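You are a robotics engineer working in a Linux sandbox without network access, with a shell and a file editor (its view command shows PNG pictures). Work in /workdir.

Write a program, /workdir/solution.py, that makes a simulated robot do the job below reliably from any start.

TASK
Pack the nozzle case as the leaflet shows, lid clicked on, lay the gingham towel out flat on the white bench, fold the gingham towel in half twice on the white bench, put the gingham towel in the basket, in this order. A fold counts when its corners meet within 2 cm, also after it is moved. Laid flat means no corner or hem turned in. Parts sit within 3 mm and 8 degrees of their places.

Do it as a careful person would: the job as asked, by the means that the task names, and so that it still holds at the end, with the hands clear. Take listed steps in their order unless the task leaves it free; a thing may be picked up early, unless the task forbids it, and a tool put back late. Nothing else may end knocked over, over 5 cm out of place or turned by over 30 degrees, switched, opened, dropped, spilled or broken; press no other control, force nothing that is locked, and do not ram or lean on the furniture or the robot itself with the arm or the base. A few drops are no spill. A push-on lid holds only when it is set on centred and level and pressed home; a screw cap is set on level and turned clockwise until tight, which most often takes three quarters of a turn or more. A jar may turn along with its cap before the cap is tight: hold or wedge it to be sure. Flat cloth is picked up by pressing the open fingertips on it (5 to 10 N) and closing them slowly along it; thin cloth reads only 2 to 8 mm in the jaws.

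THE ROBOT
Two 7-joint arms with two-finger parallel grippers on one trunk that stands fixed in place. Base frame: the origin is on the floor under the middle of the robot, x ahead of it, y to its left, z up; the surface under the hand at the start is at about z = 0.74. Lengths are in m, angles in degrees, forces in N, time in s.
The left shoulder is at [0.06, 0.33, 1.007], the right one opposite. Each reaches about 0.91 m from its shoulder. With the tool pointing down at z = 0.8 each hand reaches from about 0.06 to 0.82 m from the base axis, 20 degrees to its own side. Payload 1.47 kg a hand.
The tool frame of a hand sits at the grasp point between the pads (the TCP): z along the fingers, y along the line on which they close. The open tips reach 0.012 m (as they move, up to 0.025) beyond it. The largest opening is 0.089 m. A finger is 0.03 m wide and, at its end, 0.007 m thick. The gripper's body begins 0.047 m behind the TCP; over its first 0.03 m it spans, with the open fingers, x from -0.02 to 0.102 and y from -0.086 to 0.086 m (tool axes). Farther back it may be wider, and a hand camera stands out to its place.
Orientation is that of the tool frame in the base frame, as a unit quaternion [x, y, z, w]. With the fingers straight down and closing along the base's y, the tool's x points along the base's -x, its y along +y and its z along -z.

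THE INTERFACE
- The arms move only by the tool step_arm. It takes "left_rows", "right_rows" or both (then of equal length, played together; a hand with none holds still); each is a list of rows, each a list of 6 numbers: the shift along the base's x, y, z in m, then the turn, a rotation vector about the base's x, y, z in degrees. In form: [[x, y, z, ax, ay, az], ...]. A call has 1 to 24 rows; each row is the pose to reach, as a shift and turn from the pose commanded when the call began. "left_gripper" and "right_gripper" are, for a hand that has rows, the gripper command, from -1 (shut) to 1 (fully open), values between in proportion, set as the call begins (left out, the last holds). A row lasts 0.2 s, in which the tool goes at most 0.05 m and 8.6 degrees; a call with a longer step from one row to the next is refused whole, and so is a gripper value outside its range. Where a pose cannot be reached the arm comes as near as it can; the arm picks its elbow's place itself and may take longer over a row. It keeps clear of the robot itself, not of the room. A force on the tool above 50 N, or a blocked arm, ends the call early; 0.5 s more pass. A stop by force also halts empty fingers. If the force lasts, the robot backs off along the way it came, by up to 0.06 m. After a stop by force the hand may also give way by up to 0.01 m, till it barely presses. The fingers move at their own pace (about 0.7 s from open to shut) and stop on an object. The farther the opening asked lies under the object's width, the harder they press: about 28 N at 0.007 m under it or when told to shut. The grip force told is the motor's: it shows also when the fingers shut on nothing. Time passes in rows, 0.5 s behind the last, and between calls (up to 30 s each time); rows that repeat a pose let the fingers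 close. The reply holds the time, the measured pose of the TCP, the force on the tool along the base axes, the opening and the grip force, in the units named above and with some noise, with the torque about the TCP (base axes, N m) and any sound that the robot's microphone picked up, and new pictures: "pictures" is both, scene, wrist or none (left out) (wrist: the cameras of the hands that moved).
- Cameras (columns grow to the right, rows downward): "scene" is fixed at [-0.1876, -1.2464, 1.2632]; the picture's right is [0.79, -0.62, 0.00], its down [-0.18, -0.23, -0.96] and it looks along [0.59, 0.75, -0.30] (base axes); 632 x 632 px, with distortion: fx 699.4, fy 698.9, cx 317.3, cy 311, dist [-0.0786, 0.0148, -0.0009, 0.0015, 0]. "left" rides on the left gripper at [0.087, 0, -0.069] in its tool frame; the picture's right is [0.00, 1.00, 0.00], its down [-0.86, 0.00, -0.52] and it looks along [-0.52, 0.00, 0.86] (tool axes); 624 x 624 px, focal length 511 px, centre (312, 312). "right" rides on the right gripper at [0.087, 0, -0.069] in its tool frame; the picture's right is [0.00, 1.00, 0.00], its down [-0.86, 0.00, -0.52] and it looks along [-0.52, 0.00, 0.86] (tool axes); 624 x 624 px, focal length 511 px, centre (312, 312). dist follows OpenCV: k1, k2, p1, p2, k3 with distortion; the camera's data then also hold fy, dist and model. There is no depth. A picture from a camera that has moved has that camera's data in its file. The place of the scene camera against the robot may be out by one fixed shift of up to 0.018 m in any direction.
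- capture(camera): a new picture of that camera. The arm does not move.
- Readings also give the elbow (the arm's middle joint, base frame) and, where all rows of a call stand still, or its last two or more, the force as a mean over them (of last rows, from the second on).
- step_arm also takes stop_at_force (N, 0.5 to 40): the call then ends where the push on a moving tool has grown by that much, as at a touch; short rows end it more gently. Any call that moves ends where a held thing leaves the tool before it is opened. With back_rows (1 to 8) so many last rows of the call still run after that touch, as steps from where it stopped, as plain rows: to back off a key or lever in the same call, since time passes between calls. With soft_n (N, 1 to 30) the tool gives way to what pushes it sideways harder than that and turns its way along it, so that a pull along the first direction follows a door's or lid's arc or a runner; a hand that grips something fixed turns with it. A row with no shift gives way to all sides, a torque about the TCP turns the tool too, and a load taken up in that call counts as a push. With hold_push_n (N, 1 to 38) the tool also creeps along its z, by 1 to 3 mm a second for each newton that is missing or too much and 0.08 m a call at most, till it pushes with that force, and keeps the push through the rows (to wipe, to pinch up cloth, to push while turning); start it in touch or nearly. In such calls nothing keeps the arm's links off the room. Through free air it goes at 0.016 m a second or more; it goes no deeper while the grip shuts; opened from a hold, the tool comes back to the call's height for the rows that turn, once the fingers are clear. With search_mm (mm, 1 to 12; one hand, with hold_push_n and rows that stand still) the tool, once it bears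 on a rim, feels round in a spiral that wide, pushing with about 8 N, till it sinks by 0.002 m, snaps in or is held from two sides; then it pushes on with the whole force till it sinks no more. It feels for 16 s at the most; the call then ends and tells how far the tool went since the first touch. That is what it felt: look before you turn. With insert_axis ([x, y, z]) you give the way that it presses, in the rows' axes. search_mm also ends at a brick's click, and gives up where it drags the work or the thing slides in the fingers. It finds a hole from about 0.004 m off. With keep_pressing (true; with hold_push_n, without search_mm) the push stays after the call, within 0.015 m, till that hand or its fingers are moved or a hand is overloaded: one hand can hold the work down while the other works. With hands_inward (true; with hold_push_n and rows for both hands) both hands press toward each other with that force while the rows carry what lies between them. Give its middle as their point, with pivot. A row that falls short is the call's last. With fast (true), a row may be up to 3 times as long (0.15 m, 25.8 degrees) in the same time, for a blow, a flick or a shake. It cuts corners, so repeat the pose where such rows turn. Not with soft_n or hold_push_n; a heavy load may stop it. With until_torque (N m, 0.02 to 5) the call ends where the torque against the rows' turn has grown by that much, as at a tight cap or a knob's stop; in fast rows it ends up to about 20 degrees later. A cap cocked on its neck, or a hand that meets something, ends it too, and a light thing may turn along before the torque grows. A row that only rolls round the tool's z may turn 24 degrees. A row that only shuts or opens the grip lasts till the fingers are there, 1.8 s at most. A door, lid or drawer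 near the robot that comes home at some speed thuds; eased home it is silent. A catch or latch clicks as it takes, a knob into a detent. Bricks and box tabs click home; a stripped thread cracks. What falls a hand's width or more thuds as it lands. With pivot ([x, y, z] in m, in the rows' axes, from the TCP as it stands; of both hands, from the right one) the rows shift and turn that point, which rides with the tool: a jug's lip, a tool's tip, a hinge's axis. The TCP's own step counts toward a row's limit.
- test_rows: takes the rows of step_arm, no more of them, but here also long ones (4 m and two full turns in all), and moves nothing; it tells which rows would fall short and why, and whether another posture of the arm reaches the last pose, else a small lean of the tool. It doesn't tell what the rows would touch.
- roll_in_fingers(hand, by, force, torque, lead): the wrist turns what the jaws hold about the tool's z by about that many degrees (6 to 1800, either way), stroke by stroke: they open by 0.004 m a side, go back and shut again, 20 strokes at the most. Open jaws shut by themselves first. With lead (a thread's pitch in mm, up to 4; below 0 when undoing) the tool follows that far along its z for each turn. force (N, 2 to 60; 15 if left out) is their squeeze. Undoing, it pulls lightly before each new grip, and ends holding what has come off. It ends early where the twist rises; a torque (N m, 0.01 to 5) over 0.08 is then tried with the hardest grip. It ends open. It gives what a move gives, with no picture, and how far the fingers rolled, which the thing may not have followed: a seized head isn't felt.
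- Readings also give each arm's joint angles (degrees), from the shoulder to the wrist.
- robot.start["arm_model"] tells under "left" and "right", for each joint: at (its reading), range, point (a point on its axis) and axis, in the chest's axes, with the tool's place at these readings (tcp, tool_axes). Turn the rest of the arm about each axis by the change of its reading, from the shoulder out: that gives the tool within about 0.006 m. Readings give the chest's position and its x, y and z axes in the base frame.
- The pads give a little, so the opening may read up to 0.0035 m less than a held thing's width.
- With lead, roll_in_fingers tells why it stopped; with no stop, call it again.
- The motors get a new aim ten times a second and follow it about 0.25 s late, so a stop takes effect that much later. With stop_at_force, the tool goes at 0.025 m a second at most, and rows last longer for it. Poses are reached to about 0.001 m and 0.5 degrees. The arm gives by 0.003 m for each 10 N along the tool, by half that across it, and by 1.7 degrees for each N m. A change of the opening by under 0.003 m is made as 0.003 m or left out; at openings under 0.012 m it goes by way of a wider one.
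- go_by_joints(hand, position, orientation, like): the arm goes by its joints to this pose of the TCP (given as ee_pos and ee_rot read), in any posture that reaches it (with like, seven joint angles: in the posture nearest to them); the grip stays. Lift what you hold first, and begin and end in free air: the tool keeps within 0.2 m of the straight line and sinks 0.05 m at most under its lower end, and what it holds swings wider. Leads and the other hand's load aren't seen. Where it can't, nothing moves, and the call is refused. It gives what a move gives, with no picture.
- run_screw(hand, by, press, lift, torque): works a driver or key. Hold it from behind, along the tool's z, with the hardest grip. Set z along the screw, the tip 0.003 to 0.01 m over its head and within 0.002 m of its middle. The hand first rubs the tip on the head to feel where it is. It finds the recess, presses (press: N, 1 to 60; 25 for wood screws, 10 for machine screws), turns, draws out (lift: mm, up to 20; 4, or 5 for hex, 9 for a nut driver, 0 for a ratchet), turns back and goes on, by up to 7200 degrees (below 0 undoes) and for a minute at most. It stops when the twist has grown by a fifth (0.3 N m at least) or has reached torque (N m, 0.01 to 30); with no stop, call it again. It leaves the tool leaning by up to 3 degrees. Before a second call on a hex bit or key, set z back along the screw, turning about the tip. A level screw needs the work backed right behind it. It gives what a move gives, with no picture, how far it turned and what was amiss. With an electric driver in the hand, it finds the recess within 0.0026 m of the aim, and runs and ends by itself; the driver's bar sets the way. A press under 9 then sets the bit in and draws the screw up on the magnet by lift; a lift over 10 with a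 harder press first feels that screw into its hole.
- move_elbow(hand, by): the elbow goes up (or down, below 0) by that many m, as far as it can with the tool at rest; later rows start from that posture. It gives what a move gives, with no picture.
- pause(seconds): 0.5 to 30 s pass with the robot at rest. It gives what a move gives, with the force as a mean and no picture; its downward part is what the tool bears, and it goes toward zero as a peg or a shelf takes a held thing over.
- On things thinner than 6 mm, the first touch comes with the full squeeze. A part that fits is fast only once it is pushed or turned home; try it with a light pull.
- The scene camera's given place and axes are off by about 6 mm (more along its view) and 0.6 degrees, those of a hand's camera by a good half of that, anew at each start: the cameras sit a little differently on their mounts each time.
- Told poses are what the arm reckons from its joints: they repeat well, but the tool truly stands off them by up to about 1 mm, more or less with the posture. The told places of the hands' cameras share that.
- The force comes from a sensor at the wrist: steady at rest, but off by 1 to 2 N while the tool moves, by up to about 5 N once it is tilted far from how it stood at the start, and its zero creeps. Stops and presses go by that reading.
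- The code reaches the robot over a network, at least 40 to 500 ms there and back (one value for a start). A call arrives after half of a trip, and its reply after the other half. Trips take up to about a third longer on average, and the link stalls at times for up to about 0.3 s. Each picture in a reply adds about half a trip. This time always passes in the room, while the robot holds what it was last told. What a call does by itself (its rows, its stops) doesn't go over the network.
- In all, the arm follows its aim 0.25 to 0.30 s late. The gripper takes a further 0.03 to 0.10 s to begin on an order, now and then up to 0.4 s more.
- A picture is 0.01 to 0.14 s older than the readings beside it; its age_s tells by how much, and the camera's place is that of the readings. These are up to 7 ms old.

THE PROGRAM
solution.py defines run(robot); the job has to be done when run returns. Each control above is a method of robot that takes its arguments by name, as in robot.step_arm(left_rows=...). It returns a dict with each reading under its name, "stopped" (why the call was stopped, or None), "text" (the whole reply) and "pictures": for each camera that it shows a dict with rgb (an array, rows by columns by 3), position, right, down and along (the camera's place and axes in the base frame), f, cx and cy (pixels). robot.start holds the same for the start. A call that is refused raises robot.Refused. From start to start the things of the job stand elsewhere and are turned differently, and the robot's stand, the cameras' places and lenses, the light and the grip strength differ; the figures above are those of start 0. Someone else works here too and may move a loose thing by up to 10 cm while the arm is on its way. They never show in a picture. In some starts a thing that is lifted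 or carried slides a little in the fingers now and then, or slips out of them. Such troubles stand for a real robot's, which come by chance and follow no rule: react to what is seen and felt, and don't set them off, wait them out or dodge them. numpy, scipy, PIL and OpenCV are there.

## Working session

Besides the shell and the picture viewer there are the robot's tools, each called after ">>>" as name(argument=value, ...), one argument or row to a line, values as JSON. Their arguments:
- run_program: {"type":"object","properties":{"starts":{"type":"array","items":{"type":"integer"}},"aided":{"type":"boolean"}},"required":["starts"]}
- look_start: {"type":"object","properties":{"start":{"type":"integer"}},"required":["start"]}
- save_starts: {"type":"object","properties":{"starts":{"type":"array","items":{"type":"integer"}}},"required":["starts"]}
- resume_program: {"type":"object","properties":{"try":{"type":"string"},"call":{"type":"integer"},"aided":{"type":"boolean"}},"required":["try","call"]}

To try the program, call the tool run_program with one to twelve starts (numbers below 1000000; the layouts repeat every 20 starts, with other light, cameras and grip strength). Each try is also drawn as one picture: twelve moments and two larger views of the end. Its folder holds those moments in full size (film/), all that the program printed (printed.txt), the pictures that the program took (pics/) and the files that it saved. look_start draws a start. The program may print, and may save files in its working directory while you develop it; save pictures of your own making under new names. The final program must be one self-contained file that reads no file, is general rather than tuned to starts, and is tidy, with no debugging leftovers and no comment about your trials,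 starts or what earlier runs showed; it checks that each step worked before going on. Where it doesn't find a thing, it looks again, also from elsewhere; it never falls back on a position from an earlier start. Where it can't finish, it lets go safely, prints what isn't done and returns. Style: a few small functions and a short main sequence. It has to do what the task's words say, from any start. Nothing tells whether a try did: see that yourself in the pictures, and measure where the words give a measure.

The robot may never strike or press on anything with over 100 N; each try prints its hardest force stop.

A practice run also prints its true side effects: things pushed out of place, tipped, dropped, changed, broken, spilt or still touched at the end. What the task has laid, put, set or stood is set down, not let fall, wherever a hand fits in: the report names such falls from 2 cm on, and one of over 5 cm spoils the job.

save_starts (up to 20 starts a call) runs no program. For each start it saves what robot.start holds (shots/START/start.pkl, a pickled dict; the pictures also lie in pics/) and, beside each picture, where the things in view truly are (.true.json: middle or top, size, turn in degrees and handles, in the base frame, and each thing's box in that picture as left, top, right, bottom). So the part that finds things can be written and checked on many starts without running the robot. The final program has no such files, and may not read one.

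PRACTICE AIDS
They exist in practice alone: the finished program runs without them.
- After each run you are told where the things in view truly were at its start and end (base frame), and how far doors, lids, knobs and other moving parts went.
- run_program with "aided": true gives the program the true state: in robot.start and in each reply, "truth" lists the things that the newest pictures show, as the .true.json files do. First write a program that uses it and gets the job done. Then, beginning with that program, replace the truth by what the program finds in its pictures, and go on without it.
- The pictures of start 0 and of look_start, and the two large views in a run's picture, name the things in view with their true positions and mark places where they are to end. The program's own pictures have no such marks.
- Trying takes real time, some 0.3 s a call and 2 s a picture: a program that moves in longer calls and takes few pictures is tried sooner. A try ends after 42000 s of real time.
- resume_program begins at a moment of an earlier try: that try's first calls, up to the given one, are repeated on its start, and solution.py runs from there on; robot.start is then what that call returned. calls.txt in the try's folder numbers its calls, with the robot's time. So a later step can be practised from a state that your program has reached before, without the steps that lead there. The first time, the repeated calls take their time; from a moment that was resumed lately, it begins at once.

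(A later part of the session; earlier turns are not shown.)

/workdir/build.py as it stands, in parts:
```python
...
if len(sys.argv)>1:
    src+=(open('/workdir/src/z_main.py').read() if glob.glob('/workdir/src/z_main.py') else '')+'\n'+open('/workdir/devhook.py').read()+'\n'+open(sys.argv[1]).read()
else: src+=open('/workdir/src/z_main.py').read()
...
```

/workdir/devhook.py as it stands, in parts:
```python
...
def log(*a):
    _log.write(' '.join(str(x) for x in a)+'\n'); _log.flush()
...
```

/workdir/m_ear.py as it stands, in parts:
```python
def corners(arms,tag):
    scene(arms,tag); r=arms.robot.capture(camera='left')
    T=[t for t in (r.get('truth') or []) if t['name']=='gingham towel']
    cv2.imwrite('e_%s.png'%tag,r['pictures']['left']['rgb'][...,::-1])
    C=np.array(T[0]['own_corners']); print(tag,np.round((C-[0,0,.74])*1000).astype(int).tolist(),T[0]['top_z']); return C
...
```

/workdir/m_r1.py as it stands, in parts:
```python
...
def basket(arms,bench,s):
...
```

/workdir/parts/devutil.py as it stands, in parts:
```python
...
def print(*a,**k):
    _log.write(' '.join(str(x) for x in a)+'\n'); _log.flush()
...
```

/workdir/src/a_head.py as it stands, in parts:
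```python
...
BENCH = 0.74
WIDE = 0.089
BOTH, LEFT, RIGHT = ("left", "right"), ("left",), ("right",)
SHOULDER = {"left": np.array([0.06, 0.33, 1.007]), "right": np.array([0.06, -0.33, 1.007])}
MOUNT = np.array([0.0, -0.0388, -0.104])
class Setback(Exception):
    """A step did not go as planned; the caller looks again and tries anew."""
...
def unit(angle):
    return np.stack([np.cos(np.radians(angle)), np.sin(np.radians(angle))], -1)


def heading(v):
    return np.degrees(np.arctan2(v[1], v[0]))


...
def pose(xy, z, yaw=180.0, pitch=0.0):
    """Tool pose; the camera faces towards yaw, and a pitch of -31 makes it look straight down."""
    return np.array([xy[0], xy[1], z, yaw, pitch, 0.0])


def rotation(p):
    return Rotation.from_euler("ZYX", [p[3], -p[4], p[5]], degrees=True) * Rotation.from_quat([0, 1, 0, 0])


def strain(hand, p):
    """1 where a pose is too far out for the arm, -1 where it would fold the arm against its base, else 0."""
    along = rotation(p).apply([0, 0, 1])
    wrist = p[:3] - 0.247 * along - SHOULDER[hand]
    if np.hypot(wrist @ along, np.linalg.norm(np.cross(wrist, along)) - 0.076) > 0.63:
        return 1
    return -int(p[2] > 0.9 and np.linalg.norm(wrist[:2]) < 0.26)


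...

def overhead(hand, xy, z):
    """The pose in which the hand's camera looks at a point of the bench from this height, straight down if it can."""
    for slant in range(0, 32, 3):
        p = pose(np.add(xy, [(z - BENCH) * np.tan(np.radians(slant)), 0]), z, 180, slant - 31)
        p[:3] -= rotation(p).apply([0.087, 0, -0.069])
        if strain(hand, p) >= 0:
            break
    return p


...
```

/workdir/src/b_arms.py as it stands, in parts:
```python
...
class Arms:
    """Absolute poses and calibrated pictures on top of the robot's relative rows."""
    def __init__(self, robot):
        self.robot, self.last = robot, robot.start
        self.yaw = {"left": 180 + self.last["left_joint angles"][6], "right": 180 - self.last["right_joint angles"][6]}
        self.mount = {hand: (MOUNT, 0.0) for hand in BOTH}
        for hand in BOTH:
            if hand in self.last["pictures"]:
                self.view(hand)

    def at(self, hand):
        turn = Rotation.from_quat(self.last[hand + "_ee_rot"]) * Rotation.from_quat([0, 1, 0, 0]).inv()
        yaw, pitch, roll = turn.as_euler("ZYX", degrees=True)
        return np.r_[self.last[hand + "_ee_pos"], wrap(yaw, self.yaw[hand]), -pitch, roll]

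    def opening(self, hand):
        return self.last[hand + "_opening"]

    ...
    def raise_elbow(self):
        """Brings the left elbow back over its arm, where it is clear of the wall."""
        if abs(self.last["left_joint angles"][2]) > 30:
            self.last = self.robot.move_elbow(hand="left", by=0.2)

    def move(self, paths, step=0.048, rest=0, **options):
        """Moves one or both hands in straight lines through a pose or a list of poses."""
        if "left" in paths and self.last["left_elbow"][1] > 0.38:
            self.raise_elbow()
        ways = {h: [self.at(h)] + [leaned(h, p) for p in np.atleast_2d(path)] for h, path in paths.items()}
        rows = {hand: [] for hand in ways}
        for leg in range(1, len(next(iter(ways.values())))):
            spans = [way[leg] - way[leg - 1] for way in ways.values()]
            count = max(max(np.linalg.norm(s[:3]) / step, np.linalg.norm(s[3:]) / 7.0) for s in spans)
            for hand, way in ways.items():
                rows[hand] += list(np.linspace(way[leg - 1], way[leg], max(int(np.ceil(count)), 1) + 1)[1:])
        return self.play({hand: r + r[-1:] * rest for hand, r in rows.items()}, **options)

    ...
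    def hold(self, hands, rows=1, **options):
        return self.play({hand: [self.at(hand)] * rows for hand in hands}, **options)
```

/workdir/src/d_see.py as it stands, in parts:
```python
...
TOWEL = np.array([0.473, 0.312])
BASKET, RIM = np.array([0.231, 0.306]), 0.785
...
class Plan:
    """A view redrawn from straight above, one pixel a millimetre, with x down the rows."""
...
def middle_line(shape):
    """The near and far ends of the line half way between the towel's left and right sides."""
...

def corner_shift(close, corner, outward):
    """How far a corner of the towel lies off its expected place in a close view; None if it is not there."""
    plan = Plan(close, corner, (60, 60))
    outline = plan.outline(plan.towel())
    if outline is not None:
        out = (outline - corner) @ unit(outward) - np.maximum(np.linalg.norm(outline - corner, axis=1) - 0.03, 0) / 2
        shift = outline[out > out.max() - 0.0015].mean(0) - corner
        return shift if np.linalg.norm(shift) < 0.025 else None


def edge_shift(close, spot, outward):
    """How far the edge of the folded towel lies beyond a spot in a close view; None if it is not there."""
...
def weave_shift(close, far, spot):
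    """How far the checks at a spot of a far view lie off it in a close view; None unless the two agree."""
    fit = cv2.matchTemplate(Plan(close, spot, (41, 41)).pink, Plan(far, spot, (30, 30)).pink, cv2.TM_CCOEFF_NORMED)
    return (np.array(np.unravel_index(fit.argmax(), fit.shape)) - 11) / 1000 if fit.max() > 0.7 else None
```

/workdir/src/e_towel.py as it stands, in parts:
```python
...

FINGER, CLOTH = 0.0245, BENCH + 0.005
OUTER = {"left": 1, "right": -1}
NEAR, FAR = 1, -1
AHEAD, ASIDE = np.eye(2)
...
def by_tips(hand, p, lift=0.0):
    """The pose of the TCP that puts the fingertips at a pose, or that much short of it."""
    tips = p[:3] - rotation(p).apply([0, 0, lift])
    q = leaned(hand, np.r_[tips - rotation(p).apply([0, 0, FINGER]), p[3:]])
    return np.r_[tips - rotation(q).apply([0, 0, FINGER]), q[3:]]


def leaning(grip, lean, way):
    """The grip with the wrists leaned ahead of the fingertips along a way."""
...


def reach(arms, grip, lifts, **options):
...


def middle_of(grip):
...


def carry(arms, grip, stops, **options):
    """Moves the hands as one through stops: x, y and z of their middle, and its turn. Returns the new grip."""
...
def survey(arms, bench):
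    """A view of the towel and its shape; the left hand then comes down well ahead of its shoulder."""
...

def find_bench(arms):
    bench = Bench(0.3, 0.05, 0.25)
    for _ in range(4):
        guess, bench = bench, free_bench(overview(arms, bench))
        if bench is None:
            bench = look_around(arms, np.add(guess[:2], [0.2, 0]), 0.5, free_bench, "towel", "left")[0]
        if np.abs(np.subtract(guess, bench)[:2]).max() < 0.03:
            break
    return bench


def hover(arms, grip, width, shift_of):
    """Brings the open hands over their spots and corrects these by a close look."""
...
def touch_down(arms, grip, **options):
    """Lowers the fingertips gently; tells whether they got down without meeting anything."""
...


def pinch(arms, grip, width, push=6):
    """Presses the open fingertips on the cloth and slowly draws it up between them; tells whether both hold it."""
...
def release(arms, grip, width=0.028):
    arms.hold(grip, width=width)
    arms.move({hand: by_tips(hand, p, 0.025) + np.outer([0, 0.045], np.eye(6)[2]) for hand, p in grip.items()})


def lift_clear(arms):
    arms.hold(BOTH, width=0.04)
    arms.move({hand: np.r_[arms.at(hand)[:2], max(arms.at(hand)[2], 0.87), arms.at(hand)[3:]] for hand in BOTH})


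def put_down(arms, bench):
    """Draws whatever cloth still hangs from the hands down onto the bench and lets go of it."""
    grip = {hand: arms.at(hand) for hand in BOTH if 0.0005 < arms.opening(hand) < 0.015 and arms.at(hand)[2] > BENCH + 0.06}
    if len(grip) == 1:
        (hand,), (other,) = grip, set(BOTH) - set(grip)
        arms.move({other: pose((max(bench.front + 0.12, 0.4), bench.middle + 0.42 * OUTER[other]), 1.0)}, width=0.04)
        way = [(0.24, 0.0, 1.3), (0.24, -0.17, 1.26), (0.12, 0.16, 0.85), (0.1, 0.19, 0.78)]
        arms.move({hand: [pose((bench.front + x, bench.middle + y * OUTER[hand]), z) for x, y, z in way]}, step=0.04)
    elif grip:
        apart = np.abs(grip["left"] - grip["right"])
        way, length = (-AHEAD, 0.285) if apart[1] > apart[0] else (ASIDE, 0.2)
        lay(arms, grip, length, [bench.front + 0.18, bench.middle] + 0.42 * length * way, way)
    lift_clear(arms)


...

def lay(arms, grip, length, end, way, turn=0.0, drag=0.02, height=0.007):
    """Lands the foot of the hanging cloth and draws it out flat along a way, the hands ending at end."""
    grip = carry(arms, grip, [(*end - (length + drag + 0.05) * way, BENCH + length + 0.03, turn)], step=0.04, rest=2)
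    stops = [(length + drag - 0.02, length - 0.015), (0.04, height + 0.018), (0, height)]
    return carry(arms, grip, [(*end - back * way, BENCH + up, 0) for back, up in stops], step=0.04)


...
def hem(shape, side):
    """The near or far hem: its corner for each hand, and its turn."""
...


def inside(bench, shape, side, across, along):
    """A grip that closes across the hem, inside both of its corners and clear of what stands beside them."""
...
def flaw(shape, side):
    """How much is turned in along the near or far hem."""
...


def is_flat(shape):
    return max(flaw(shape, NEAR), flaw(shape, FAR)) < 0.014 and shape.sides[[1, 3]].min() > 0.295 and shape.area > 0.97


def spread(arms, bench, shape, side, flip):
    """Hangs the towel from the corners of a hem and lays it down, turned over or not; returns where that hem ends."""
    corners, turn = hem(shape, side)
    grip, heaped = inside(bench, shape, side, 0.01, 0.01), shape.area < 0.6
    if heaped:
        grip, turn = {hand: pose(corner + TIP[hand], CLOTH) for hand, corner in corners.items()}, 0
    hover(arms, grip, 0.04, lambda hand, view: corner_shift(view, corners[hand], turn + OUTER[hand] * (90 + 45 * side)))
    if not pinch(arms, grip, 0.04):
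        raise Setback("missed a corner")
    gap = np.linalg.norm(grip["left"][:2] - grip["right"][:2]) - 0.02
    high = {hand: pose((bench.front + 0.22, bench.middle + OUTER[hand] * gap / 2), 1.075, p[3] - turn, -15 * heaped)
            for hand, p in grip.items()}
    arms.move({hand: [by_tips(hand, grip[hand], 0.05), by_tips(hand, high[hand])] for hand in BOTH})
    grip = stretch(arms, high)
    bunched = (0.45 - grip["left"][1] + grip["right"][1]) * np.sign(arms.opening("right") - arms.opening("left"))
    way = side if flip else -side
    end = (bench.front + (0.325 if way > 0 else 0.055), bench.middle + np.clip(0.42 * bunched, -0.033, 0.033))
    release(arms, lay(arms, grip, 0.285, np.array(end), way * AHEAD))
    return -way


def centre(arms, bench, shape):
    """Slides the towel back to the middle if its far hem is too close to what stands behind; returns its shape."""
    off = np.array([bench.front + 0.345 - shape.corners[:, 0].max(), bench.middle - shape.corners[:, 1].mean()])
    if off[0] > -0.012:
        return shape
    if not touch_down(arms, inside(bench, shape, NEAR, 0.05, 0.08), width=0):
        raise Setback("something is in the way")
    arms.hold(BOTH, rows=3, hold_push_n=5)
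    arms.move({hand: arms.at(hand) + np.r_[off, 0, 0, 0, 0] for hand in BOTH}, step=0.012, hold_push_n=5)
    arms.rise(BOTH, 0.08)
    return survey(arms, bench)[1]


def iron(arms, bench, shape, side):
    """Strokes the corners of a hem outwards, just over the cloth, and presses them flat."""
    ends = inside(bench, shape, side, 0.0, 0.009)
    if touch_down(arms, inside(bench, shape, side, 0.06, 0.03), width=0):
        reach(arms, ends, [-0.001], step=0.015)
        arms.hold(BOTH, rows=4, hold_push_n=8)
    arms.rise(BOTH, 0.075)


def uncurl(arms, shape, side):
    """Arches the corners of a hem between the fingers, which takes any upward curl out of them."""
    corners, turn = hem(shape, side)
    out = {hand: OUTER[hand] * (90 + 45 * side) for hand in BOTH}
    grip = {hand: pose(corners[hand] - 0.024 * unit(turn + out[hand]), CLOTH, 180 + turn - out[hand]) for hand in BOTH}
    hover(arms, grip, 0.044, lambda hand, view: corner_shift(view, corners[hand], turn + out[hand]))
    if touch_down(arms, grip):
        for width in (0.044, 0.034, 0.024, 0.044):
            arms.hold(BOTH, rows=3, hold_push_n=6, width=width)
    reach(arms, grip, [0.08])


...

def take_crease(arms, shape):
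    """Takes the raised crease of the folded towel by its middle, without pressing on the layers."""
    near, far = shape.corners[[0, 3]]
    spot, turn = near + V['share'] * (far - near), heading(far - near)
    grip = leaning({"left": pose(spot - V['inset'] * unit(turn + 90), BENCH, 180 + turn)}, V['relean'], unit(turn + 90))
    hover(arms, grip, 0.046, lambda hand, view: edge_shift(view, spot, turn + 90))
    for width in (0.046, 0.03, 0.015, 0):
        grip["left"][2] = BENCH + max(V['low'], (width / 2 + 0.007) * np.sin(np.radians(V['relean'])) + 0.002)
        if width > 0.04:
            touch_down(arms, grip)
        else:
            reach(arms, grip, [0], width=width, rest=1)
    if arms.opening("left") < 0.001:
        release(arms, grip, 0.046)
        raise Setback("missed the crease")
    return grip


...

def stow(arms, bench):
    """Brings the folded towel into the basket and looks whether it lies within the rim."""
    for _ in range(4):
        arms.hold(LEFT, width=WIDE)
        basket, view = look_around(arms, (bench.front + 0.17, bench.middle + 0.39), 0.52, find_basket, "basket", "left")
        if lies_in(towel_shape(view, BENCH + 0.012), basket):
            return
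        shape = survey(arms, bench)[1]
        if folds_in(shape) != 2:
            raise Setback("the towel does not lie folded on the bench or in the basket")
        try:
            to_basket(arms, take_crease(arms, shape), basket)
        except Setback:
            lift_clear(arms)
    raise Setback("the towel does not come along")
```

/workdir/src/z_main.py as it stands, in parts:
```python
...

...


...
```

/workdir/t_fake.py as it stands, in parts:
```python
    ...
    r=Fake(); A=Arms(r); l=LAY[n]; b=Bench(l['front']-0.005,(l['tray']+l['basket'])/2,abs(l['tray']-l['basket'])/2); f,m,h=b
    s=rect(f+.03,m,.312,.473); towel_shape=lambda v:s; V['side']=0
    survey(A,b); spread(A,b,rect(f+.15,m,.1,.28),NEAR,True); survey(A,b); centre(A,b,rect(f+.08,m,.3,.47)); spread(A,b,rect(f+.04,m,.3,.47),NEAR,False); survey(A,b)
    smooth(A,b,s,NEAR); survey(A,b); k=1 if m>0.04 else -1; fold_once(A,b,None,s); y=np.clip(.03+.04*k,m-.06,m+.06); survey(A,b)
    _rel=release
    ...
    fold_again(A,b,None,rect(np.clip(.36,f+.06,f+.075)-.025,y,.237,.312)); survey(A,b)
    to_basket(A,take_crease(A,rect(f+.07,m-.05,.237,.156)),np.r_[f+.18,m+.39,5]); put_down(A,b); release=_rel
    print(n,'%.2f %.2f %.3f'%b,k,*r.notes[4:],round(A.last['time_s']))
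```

```bash
cd /workdir && cp -r src src_bak_024 && python3 - <<'E'
import re
def sub(path, old, new):
    s=open(path).read(); assert s.count(old)==1,(path,old[:60],s.count(old)); open(path,'w').write(s.replace(old,new))
A,B,D,T,Z='src/a_head.py','src/b_arms.py','src/d_see.py','src/e_towel.py','src/z_main.py'
s=open(A).read(); i,j=s.index('def strain('),s.index('def overhead(')
open(A,'w').write(s[:i]+'''def strain(hand, p, elbow_limit=1.0):
    """1 where a pose is too far out for the arm, -1 where it folds the arm up or puts its elbow too far left, else 0."""
    along = rotation(p).apply([0, 0, 1])
    wrist = p[:3] - 0.247 * along - SHOULDER[hand]
    if np.hypot(wrist @ along, np.linalg.norm(np.cross(wrist, along)) - 0.076) > 0.63:
        return 1
    out = np.linalg.norm(wrist[:2])
    span = np.hypot(out - 0.076, wrist[2])
    upper_arm = np.arctan2(wrist[2], out - 0.076) + np.arccos(np.clip((span - 0.035 / span) / 0.594, -1, 1))
    elbow = SHOULDER[hand][1] + 0.297 * np.cos(upper_arm) * wrist[1] / out
    return -int(p[2] > 0.9 and out < 0.26 or 0.82 < p[2] < 1.15 and elbow > elbow_limit)


def leaned(hand, p, elbow_limit=1.0):
    """The pose with the tool leaned as far as the arm needs to reach it."""
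    way, out = strain(hand, p, elbow_limit), heading(p[:2] - SHOULDER[hand][:2])
    for lean in range(0, 50, 2):
        q = p + np.r_[0, 0, 0, 0, way * lean * unit(out - p[3])]
        if strain(hand, q, elbow_limit) * way <= 0:
            break
    return q


'''+s[j:])
sub(B,'''        self.mount = {hand: (MOUNT, 0.0) for hand in BOTH}
''','''        self.mount = {hand: (MOUNT, 0.0) for hand in BOTH}
        self.elbow_limit = 0.385
''')
sub(B,'[2]) > 30:','[2]) > 20:')
sub(B,'[1] > 0.38:','[1] > 0.385:')
sub(B,'ways = {h: [self.at(h)] + [leaned(h, p) for p in np.atleast_2d(path)] for h, path in paths.items()}',
 'ways = {hand: [self.at(hand)] + [leaned(hand, p, self.elbow_limit) for p in np.atleast_2d(path)]\n                for hand, path in paths.items()}')
sub(D,'''def corner_shift(close, corner, outward):''','''def corner_shift(close, corner, outward, z=BENCH + 0.002):''')
sub(D,'plan = Plan(close, corner, (60, 60))','plan = Plan(close, corner, (60, 60), z)')
sub(T,'''            break
    return bench
''','''            break
    arms.elbow_limit = bench.middle + bench.half + BASKET[0] - 0.06
    return bench
''')
sub(T,'''def find_bench(arms):
''','''def find_bench(arms):
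    """Measures the free space; from then on the left elbow stays this side of the basket's far rim."""
''')
sub(T,'''    arms.hold(grip, width=width)
    arms.move({hand: by_tips(hand, p, 0.025) + np.outer([0, 0.045], np.eye(6)[2]) for hand, p in grip.items()})
''','''    """Opens the fingers, draws them back off the cloth and raises the hands upright."""
    arms.hold(grip, width=width)
    back = {hand: by_tips(hand, p, 0.025) for hand, p in grip.items()}
    arms.move({hand: [p, pose(p, p[2] + 0.06, p[3])] for hand, p in back.items()})
''')
sub(T,'''    arms.move({hand: np.r_[arms.at(hand)[:2], max(arms.at(hand)[2], 0.87), arms.at(hand)[3:]] for hand in BOTH})
''','''    arms.move({hand: pose(p, max(p[2], 0.87), p[3]) for hand, p in zip(BOTH, map(arms.at, BOTH))})
''')
sub(T,'''    grip = {hand: arms.at(hand) for hand in BOTH if 0.0005 < arms.opening(hand) < 0.015 and arms.at(hand)[2] > BENCH + 0.06}
''','''    grip = {hand: pose(p, p[2], p[3]) for hand, p in zip(BOTH, map(arms.at, BOTH))
            if 0.0005 < arms.opening(hand) < 0.015 and p[2] > BENCH + 0.06}
''')
sub(T,'turn=0.0, drag=0.02, height=0.007):','drag=0.02, height=0.007, run_up=0.05):')
sub(T,'(*end - (length + drag + 0.05) * way, BENCH + length + 0.03, turn)','(*end - (length + drag + run_up) * way, BENCH + length + 0.03, 0)')
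sub(T,'''def is_flat(shape):
    return max(flaw(shape, NEAR), flaw(shape, FAR)) < 0.014 and shape.sides[[1, 3]].min() > 0.295 and shape.area > 0.97
''','''def is_flat(shape, tolerance):
    full_size = shape.sides[[1, 3]].min() > TOWEL[1] - tolerance and shape.area > 0.97
    return full_size and max(flaw(shape, NEAR), flaw(shape, FAR)) < tolerance
''')
sub(T,'''    bunched = (0.45 - grip["left"][1] + grip["right"][1]) * np.sign(arms.opening("right") - arms.opening("left"))
    way = side if flip else -side
    end = (bench.front + (0.325 if way > 0 else 0.055), bench.middle + np.clip(0.42 * bunched, -0.033, 0.033))
''','''    bunched = (grip["left"][1] - grip["right"][1] < 0.41) * np.sign(arms.opening("right") - arms.opening("left"))
    way = side if flip else -side
    end = (bench.front + (0.325 if way > 0 else 0.055), bench.middle - SHY + 0.033 * bunched)
''')
sub(T,'''FINGER, CLOTH = 0.0245, BENCH + 0.005
''','''FINGER, CLOTH = 0.0245, BENCH + 0.005
SHY = 0.01  # the flat towel lies this far off the middle, away from the basket
''')
s=open(T).read(); i,j=s.index('def centre('),s.index('def iron(')
s=s[:i]+'''def centre(arms, bench, shape):
    """Slides the towel back if it is too close to the basket or to what stands behind it; returns its shape."""
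    far, left = shape.corners.max(0)
    off = np.array([bench.front + 0.345 - far, bench.middle - SHY - shape.corners[:, 1].mean()])
    if off[0] > -0.012 and left < bench.middle + bench.half - 0.006:
        return shape
    if not touch_down(arms, inside(bench, shape, NEAR, 0.05, 0.08), width=0):
        raise Setback("something is in the way")
    arms.hold(BOTH, rows=3, hold_push_n=5)
    arms.move({hand: arms.at(hand) + np.r_[off, 0, 0, 0, 0] for hand in BOTH}, step=0.012, hold_push_n=5)
    arms.rise(BOTH, 0.08)
    return survey(arms, bench)[1]


'''+s[j:]
i,j=s.index('def uncurl('),s.index('def take_crease(')
s=s[:i]+'''def uncurl(arms, shape):
    """Arches the far left corner between the fingers, which takes out the upward curl that spreading leaves in it."""
    corner, outward = shape.corners[3], hem(shape, FAR)[1] + 45
    grip = {"left": pose(corner - 0.024 * unit(outward) - 0.004 * unit(outward + 90), CLOTH, outward + 90)}
    hover(arms, grip, 0.044, lambda hand, view: corner_shift(view, corner, outward, BENCH + 0.012))
    if touch_down(arms, grip):
        for width in (0.044, 0.034, 0.024, 0.044):
            arms.hold(grip, rows=3, hold_push_n=6, width=width)
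    reach(arms, grip, [0.08])


def flatten(arms, bench):
    """Spreads the towel till it lies flat; a hem that comes out tucked under is brought on top by turning it over."""
    held, next_step = FAR, "check"
    for tolerance in np.linspace(0.012, 0.022, 10):
        shape = survey(arms, bench)[1]
        if next_step == "check" and is_flat(shape, tolerance):
            return uncurl(arms, centre(arms, bench, shape))
        try:
            if next_step == "iron" and shape.area > 0.95:
                for side in (held, -held)[:1 + (flaw(shape, -held) > 0.012)]:
                    iron(arms, bench, shape, side)
                next_step = "check"
            else:
                flip = shape.area < 0.6 or flaw(shape, -held) > max(0.02, flaw(shape, held))
                side = NEAR if shape.area < 0.6 else held if flip else -held
                held = spread(arms, bench, centre(arms, bench, shape) if side == FAR else shape, side, flip)
                next_step = "spread" if flip else "iron"
        except Setback:
            put_down(arms, bench)
    raise Setback("the towel does not lie flat")


def lift_middle(arms, view, shape, layers, yaws):
    """Lifts the towel along its middle with a far and a near hand (yaws, in this order), so that it hangs double."""
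    near, far = middle_line(shape)
    turn, length, width = heading(far - near), TOWEL[layers - 1] / 2 - 0.02, 0.03 + 0.01 * layers
    spots = far - (0.024, 0.03)[layers - 1] * unit(turn), near + (0.024, 0.018)[layers - 1] * unit(turn)
    grip = {hand: pose(spot, CLOTH, yaw + turn) for (hand, yaw), spot in zip(yaws.items(), spots)}
    reach(arms, beside(grip), [0.13], width=width)
    hover(arms, grip, width, lambda hand, close: weave_shift(close, view, grip[hand][:2]))
    pinch(arms, grip, width, 8)
    reach(arms, grip, [0.02], step=0.02)
    if min(map(arms.opening, BOTH)) < (0.001, 0.003)[layers - 1]:
        reach(arms, grip, [0], step=0.01)
        arms.hold(BOTH, rows=3, hold_push_n=8, width=width)
        reach(arms, grip, [0.07])
        reach(arms, beside(grip), [0.12])
        raise Setback("missed a layer of the towel")
    return carry(arms, grip, [(*middle_of(grip), BENCH + length + 0.035, -turn)], step=0.035), length


def beside(grip):
    """The grip with each hand upright and well out to its own side."""
    return {hand: pose(p[:2] + 0.11 * OUTER[hand] * ASIDE, p[2], p[3]) for hand, p in grip.items()}


def fold_once(arms, bench, view, shape):
    """Folds the towel across its length, turns it a quarter and lays it down with the crease near."""
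    side = -1 if np.linalg.norm(shape.corners[2:].mean(0) - SHOULDER["right"][:2]) < 0.745 else 1
    grip, length = lift_middle(arms, view, shape, 1, {hand: 180 - 90 * (OUTER[hand] + side) for hand in BOTH[::side]})
    room = bench.half - TOWEL[1] / 2 - 0.02
    end = np.clip([0.36, 0], [bench.front + 0.06, bench.middle - room], [bench.front + 0.1, bench.middle + room])
    grip = carry(arms, grip, [(bench.front + 0.22, end[1], BENCH + length + 0.035, 90 * side)], step=0.035)
    release(arms, lay(arms, leaning(grip, 55, -end), length, end, -AHEAD, height=0.015, run_up=0.03), 0.02)


def fold_again(arms, bench, view, shape):
    """Folds the towel again and lays it down with the new crease to the left, flat at its open end only."""
    grip, length = lift_middle(arms, view, shape, 2, {"left": 180, "right": 180})
    for hand, lean, rise in (("left", 60, 0.005), ("right", 15, -0.005)):
        grip.update(leaning({hand: grip[hand] + [0, 0, rise, 0, 0, 0]}, lean, ASIDE))
    grip = lay(arms, grip, length, np.array([bench.front + 0.19, bench.middle + 0.02]), ASIDE, drag=0.05, height=0.013)
    release(arms, grip, 0.02)
    reach(arms, beside(grip), [0.12])


def folds_in(shape):
    """How often the towel is folded, going by its sides; None if it is neither flat nor neatly folded."""
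    for folds, size in enumerate([TOWEL, TOWEL[::-1] / [1, 2], TOWEL[::-1] / 2]):
        if np.abs(shape.sides - np.tile(size, 2)).max() < 0.03:
            return folds


def fold_twice(arms, bench):
    for _ in range(7):
        view, shape = survey(arms, bench)
        folds = folds_in(shape)
        if folds == 2:
            return
        if folds is None:
            flatten(arms, bench)
            continue
        try:
            (fold_once, fold_again)[folds](arms, bench, view, shape)
        except Setback:
            put_down(arms, bench)
    raise Setback("the folds do not come out right")


'''+s[j:]
i,j=s.index('def take_crease('),s.index('def stow(')
s=s[:i]+'''def take_crease(arms, shape, lean):
    """Takes the raised crease of the folded towel without pressing on the layers; with less lean it digs deeper."""
    near, far = shape.corners[[0, 3]]
    spot, outward = near + HANDLE * (far - near), heading(far - near) + 90
    grip = leaning({"left": pose(spot - 0.011 * unit(outward), BENCH, outward + 90)}, lean, unit(outward))
    hover(arms, grip, 0.046, lambda hand, view: edge_shift(view, spot, outward))
    for width in (0.046, 0.03, 0.015, 0):
        grip["left"][2] = BENCH + max(width / 2 + 0.007, 0.0115) * np.sin(np.radians(lean)) + 0.002
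        if width > 0.04:
            touch_down(arms, grip)
        else:
            reach(arms, grip, [0], width=width, rest=1)
    if arms.opening("left") < 0.003:
        release(arms, grip, 0.046)
        raise Setback("missed the crease")
    return grip


def to_basket(arms, grip, basket):
    """Draws the folded towel by its crease low over the basket's rim and lays it on the bottom."""
    way, turn = unit(basket[2] + 90), basket[2] + 180 - grip["left"][3]
    middle = basket[:2] + (HANDLE - 0.5) * TOWEL[0] / 2 * unit(basket[2])
    stops = [(*middle_of(grip), BENCH + 0.02, 0), (*middle - 0.23 * way, BENCH + 0.03, turn)]
    grip = carry(arms, leaning(grip, 0, way), stops, step=0.025)
    stops = [(-0.15, 0.1), (-0.04, 0.1), (0.045, 0.035), (0.055, 0.015)]
    release(arms, carry(arms, grip, [(*middle + along * way, BENCH + up, 0) for along, up in stops], step=0.02))


'''+s[j:]
open(T,'w').write(s)
sub(T,'''    for _ in range(4):
        arms.hold(LEFT, width=WIDE)''','''    for lean in (20, 13, 7, 7):
        arms.hold(LEFT, width=WIDE)''')
sub(T,'take_crease(arms, shape), basket)','take_crease(arms, shape, lean), basket)')
sub(T,'''OUTER = {''','''HANDLE = 0.45  # the folded towel is carried by this share of its crease, from the near end
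OUTER = {''')
E
grep -n "V\[" src/*.py; grep -n stand_aside src/*.py m_log.py
cat > m_cl.py <<'E'
exec(open('/workdir/m_log.py').read())
V={}
class Timeout(BaseException): pass
_play2=Arms.play
def play2(self,*a,**k):
    if self.last['time_s']>LIMIT: raise Timeout()
    return _play2(self,*a,**k)
Arms.play=play2
_run=run
LIMIT=560
def pack_nozzles(arms): return None
def close_lid(arms,case): arms.move({'right':pose((0.45,-0.33),0.9,150)})
def run(robot):
    try: _run(robot)
    except Timeout: log('TIMEOUT'); print('timeout')
E
sed -i -e "s/; V\['side'\]=0//" -e "s/smooth(A,b,s,NEAR); survey(A,b);/iron(A,b,s,NEAR); survey(A,b); uncurl(A,s); survey(A,b);/" -e "s/rect(f+.07,m-.05,.237,.156))/rect(f+.07,m-.05,.237,.156),20)/" -e "s/f,m,h=b/f,m,h=b; A.elbow_limit=m+h+.171/" -e "s/s=rect(f+.03,m,/s=rect(f+.03,m-.01,/" t_fake.py
python3 build.py m_cl.py && python3 t_fake.py
```

```text
1085 lines
0 0.25 0.07 0.278 1 l180/-0/0 r360/-0/0 l180/-0/0 r180/-0/0 |-0/60 -0/15 |-0/0 211
1 0.30 0.05 0.290 1 l180/-0/0 r360/-0/0 l180/-0/0 r180/-0/0 |-0/60 -0/15 |-0/0 212
2 0.30 0.00 0.252 -1 l180/-0/0 r360/-0/0 l180/-0/0 r180/-0/0 |-0/60 -0/15 |-0/0 212
3 0.25 0.00 0.285 -1 l180/-0/0 r360/-0/0 l180/-0/0 r180/-0/0 |-0/60 -0/15 |-0/0 211
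4 0.25 -0.05 0.278 -1 l180/-0/0 r360/-0/0 l180/-0/0 r180/-0/0 |-0/60 -0/15 |0/0 212
5 0.30 -0.01 0.275 -1 l180/-0/0 r360/-0/0 l180/-0/0 r180/-0/0 |-0/60 -0/15 |-0/0 212
6 0.25 0.17 0.273 1 l180/-0/0 r360/1/1 l180/-0/0 r180/-0/0 |-0/60 -0/15 |-0/0 211
7 0.25 0.12 0.250 1 l180/-0/0 r360/-0/0 l180/-0/0 r180/-0/0 |-0/60 -0/15 |-0/0 211
8 0.25 0.09 0.271 1 l180/-0/0 r360/-0/0 l180/-0/0 r180/-0/0 |-0/60 -0/15 |-0/0 211
9 0.30 0.00 0.270 -1 l180/-0/0 r360/-0/0 l180/-0/0 r180/-0/0 |-0/60 -0/15 |-0/0 212
10 0.30 0.07 0.246 1 l180/-0/0 r360/-0/0 l180/-0/0 r180/-0/0 |-0/60 -0/15 |0/-0 212
11 0.25 0.06 0.249 1 l180/-0/0 r360/-0/0 l180/-0/0 r180/-0/0 |-0/60 -0/15 |-0/0 211
12 0.35 0.01 0.257 -1 l180/-0/0 r360/-0/0 l180/-0/0 r180/-0/0 |-0/60 -0/15 |0/0 211
13 0.20 -0.01 0.265 -1 l180/-0/0 r360/-0/0 l180/-0/0 r180/-0/0 |-0/60 -0/15 |-0/0 212
14 0.40 0.09 0.280 1 l-0/-0/0 r180/-0/0 l180/-0/0 r180/-0/0 |-0/60 -0/15 |-0/0 211
15 0.25 0.09 0.278 1 l180/-0/0 r360/-0/0 l180/-0/0 r180/-0/0 |-0/60 -0/15 |-0/0 211
16 0.35 -0.04 0.248 -1 l180/-0/0 r360/-0/0 l180/-0/0 r180/-0/0 |-0/60 -0/15 |0/0 212
17 0.30 0.08 0.252 1 l180/-0/0 r360/-0/0 l180/-0/0 r180/-0/0 |-0/60 -0/15 |-0/0 212
18 0.20 0.13 0.275 1 l180/-0/0 r360/-0/0 l180/-0/0 r180/-0/0 |-0/60 -0/15 |-0/0 211
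19 0.25 0.10 0.284 1 l180/-0/0 r360/-0/0 l180/-0/0 r180/-0/0 |-0/60 -0/15 |-0/0 211
```

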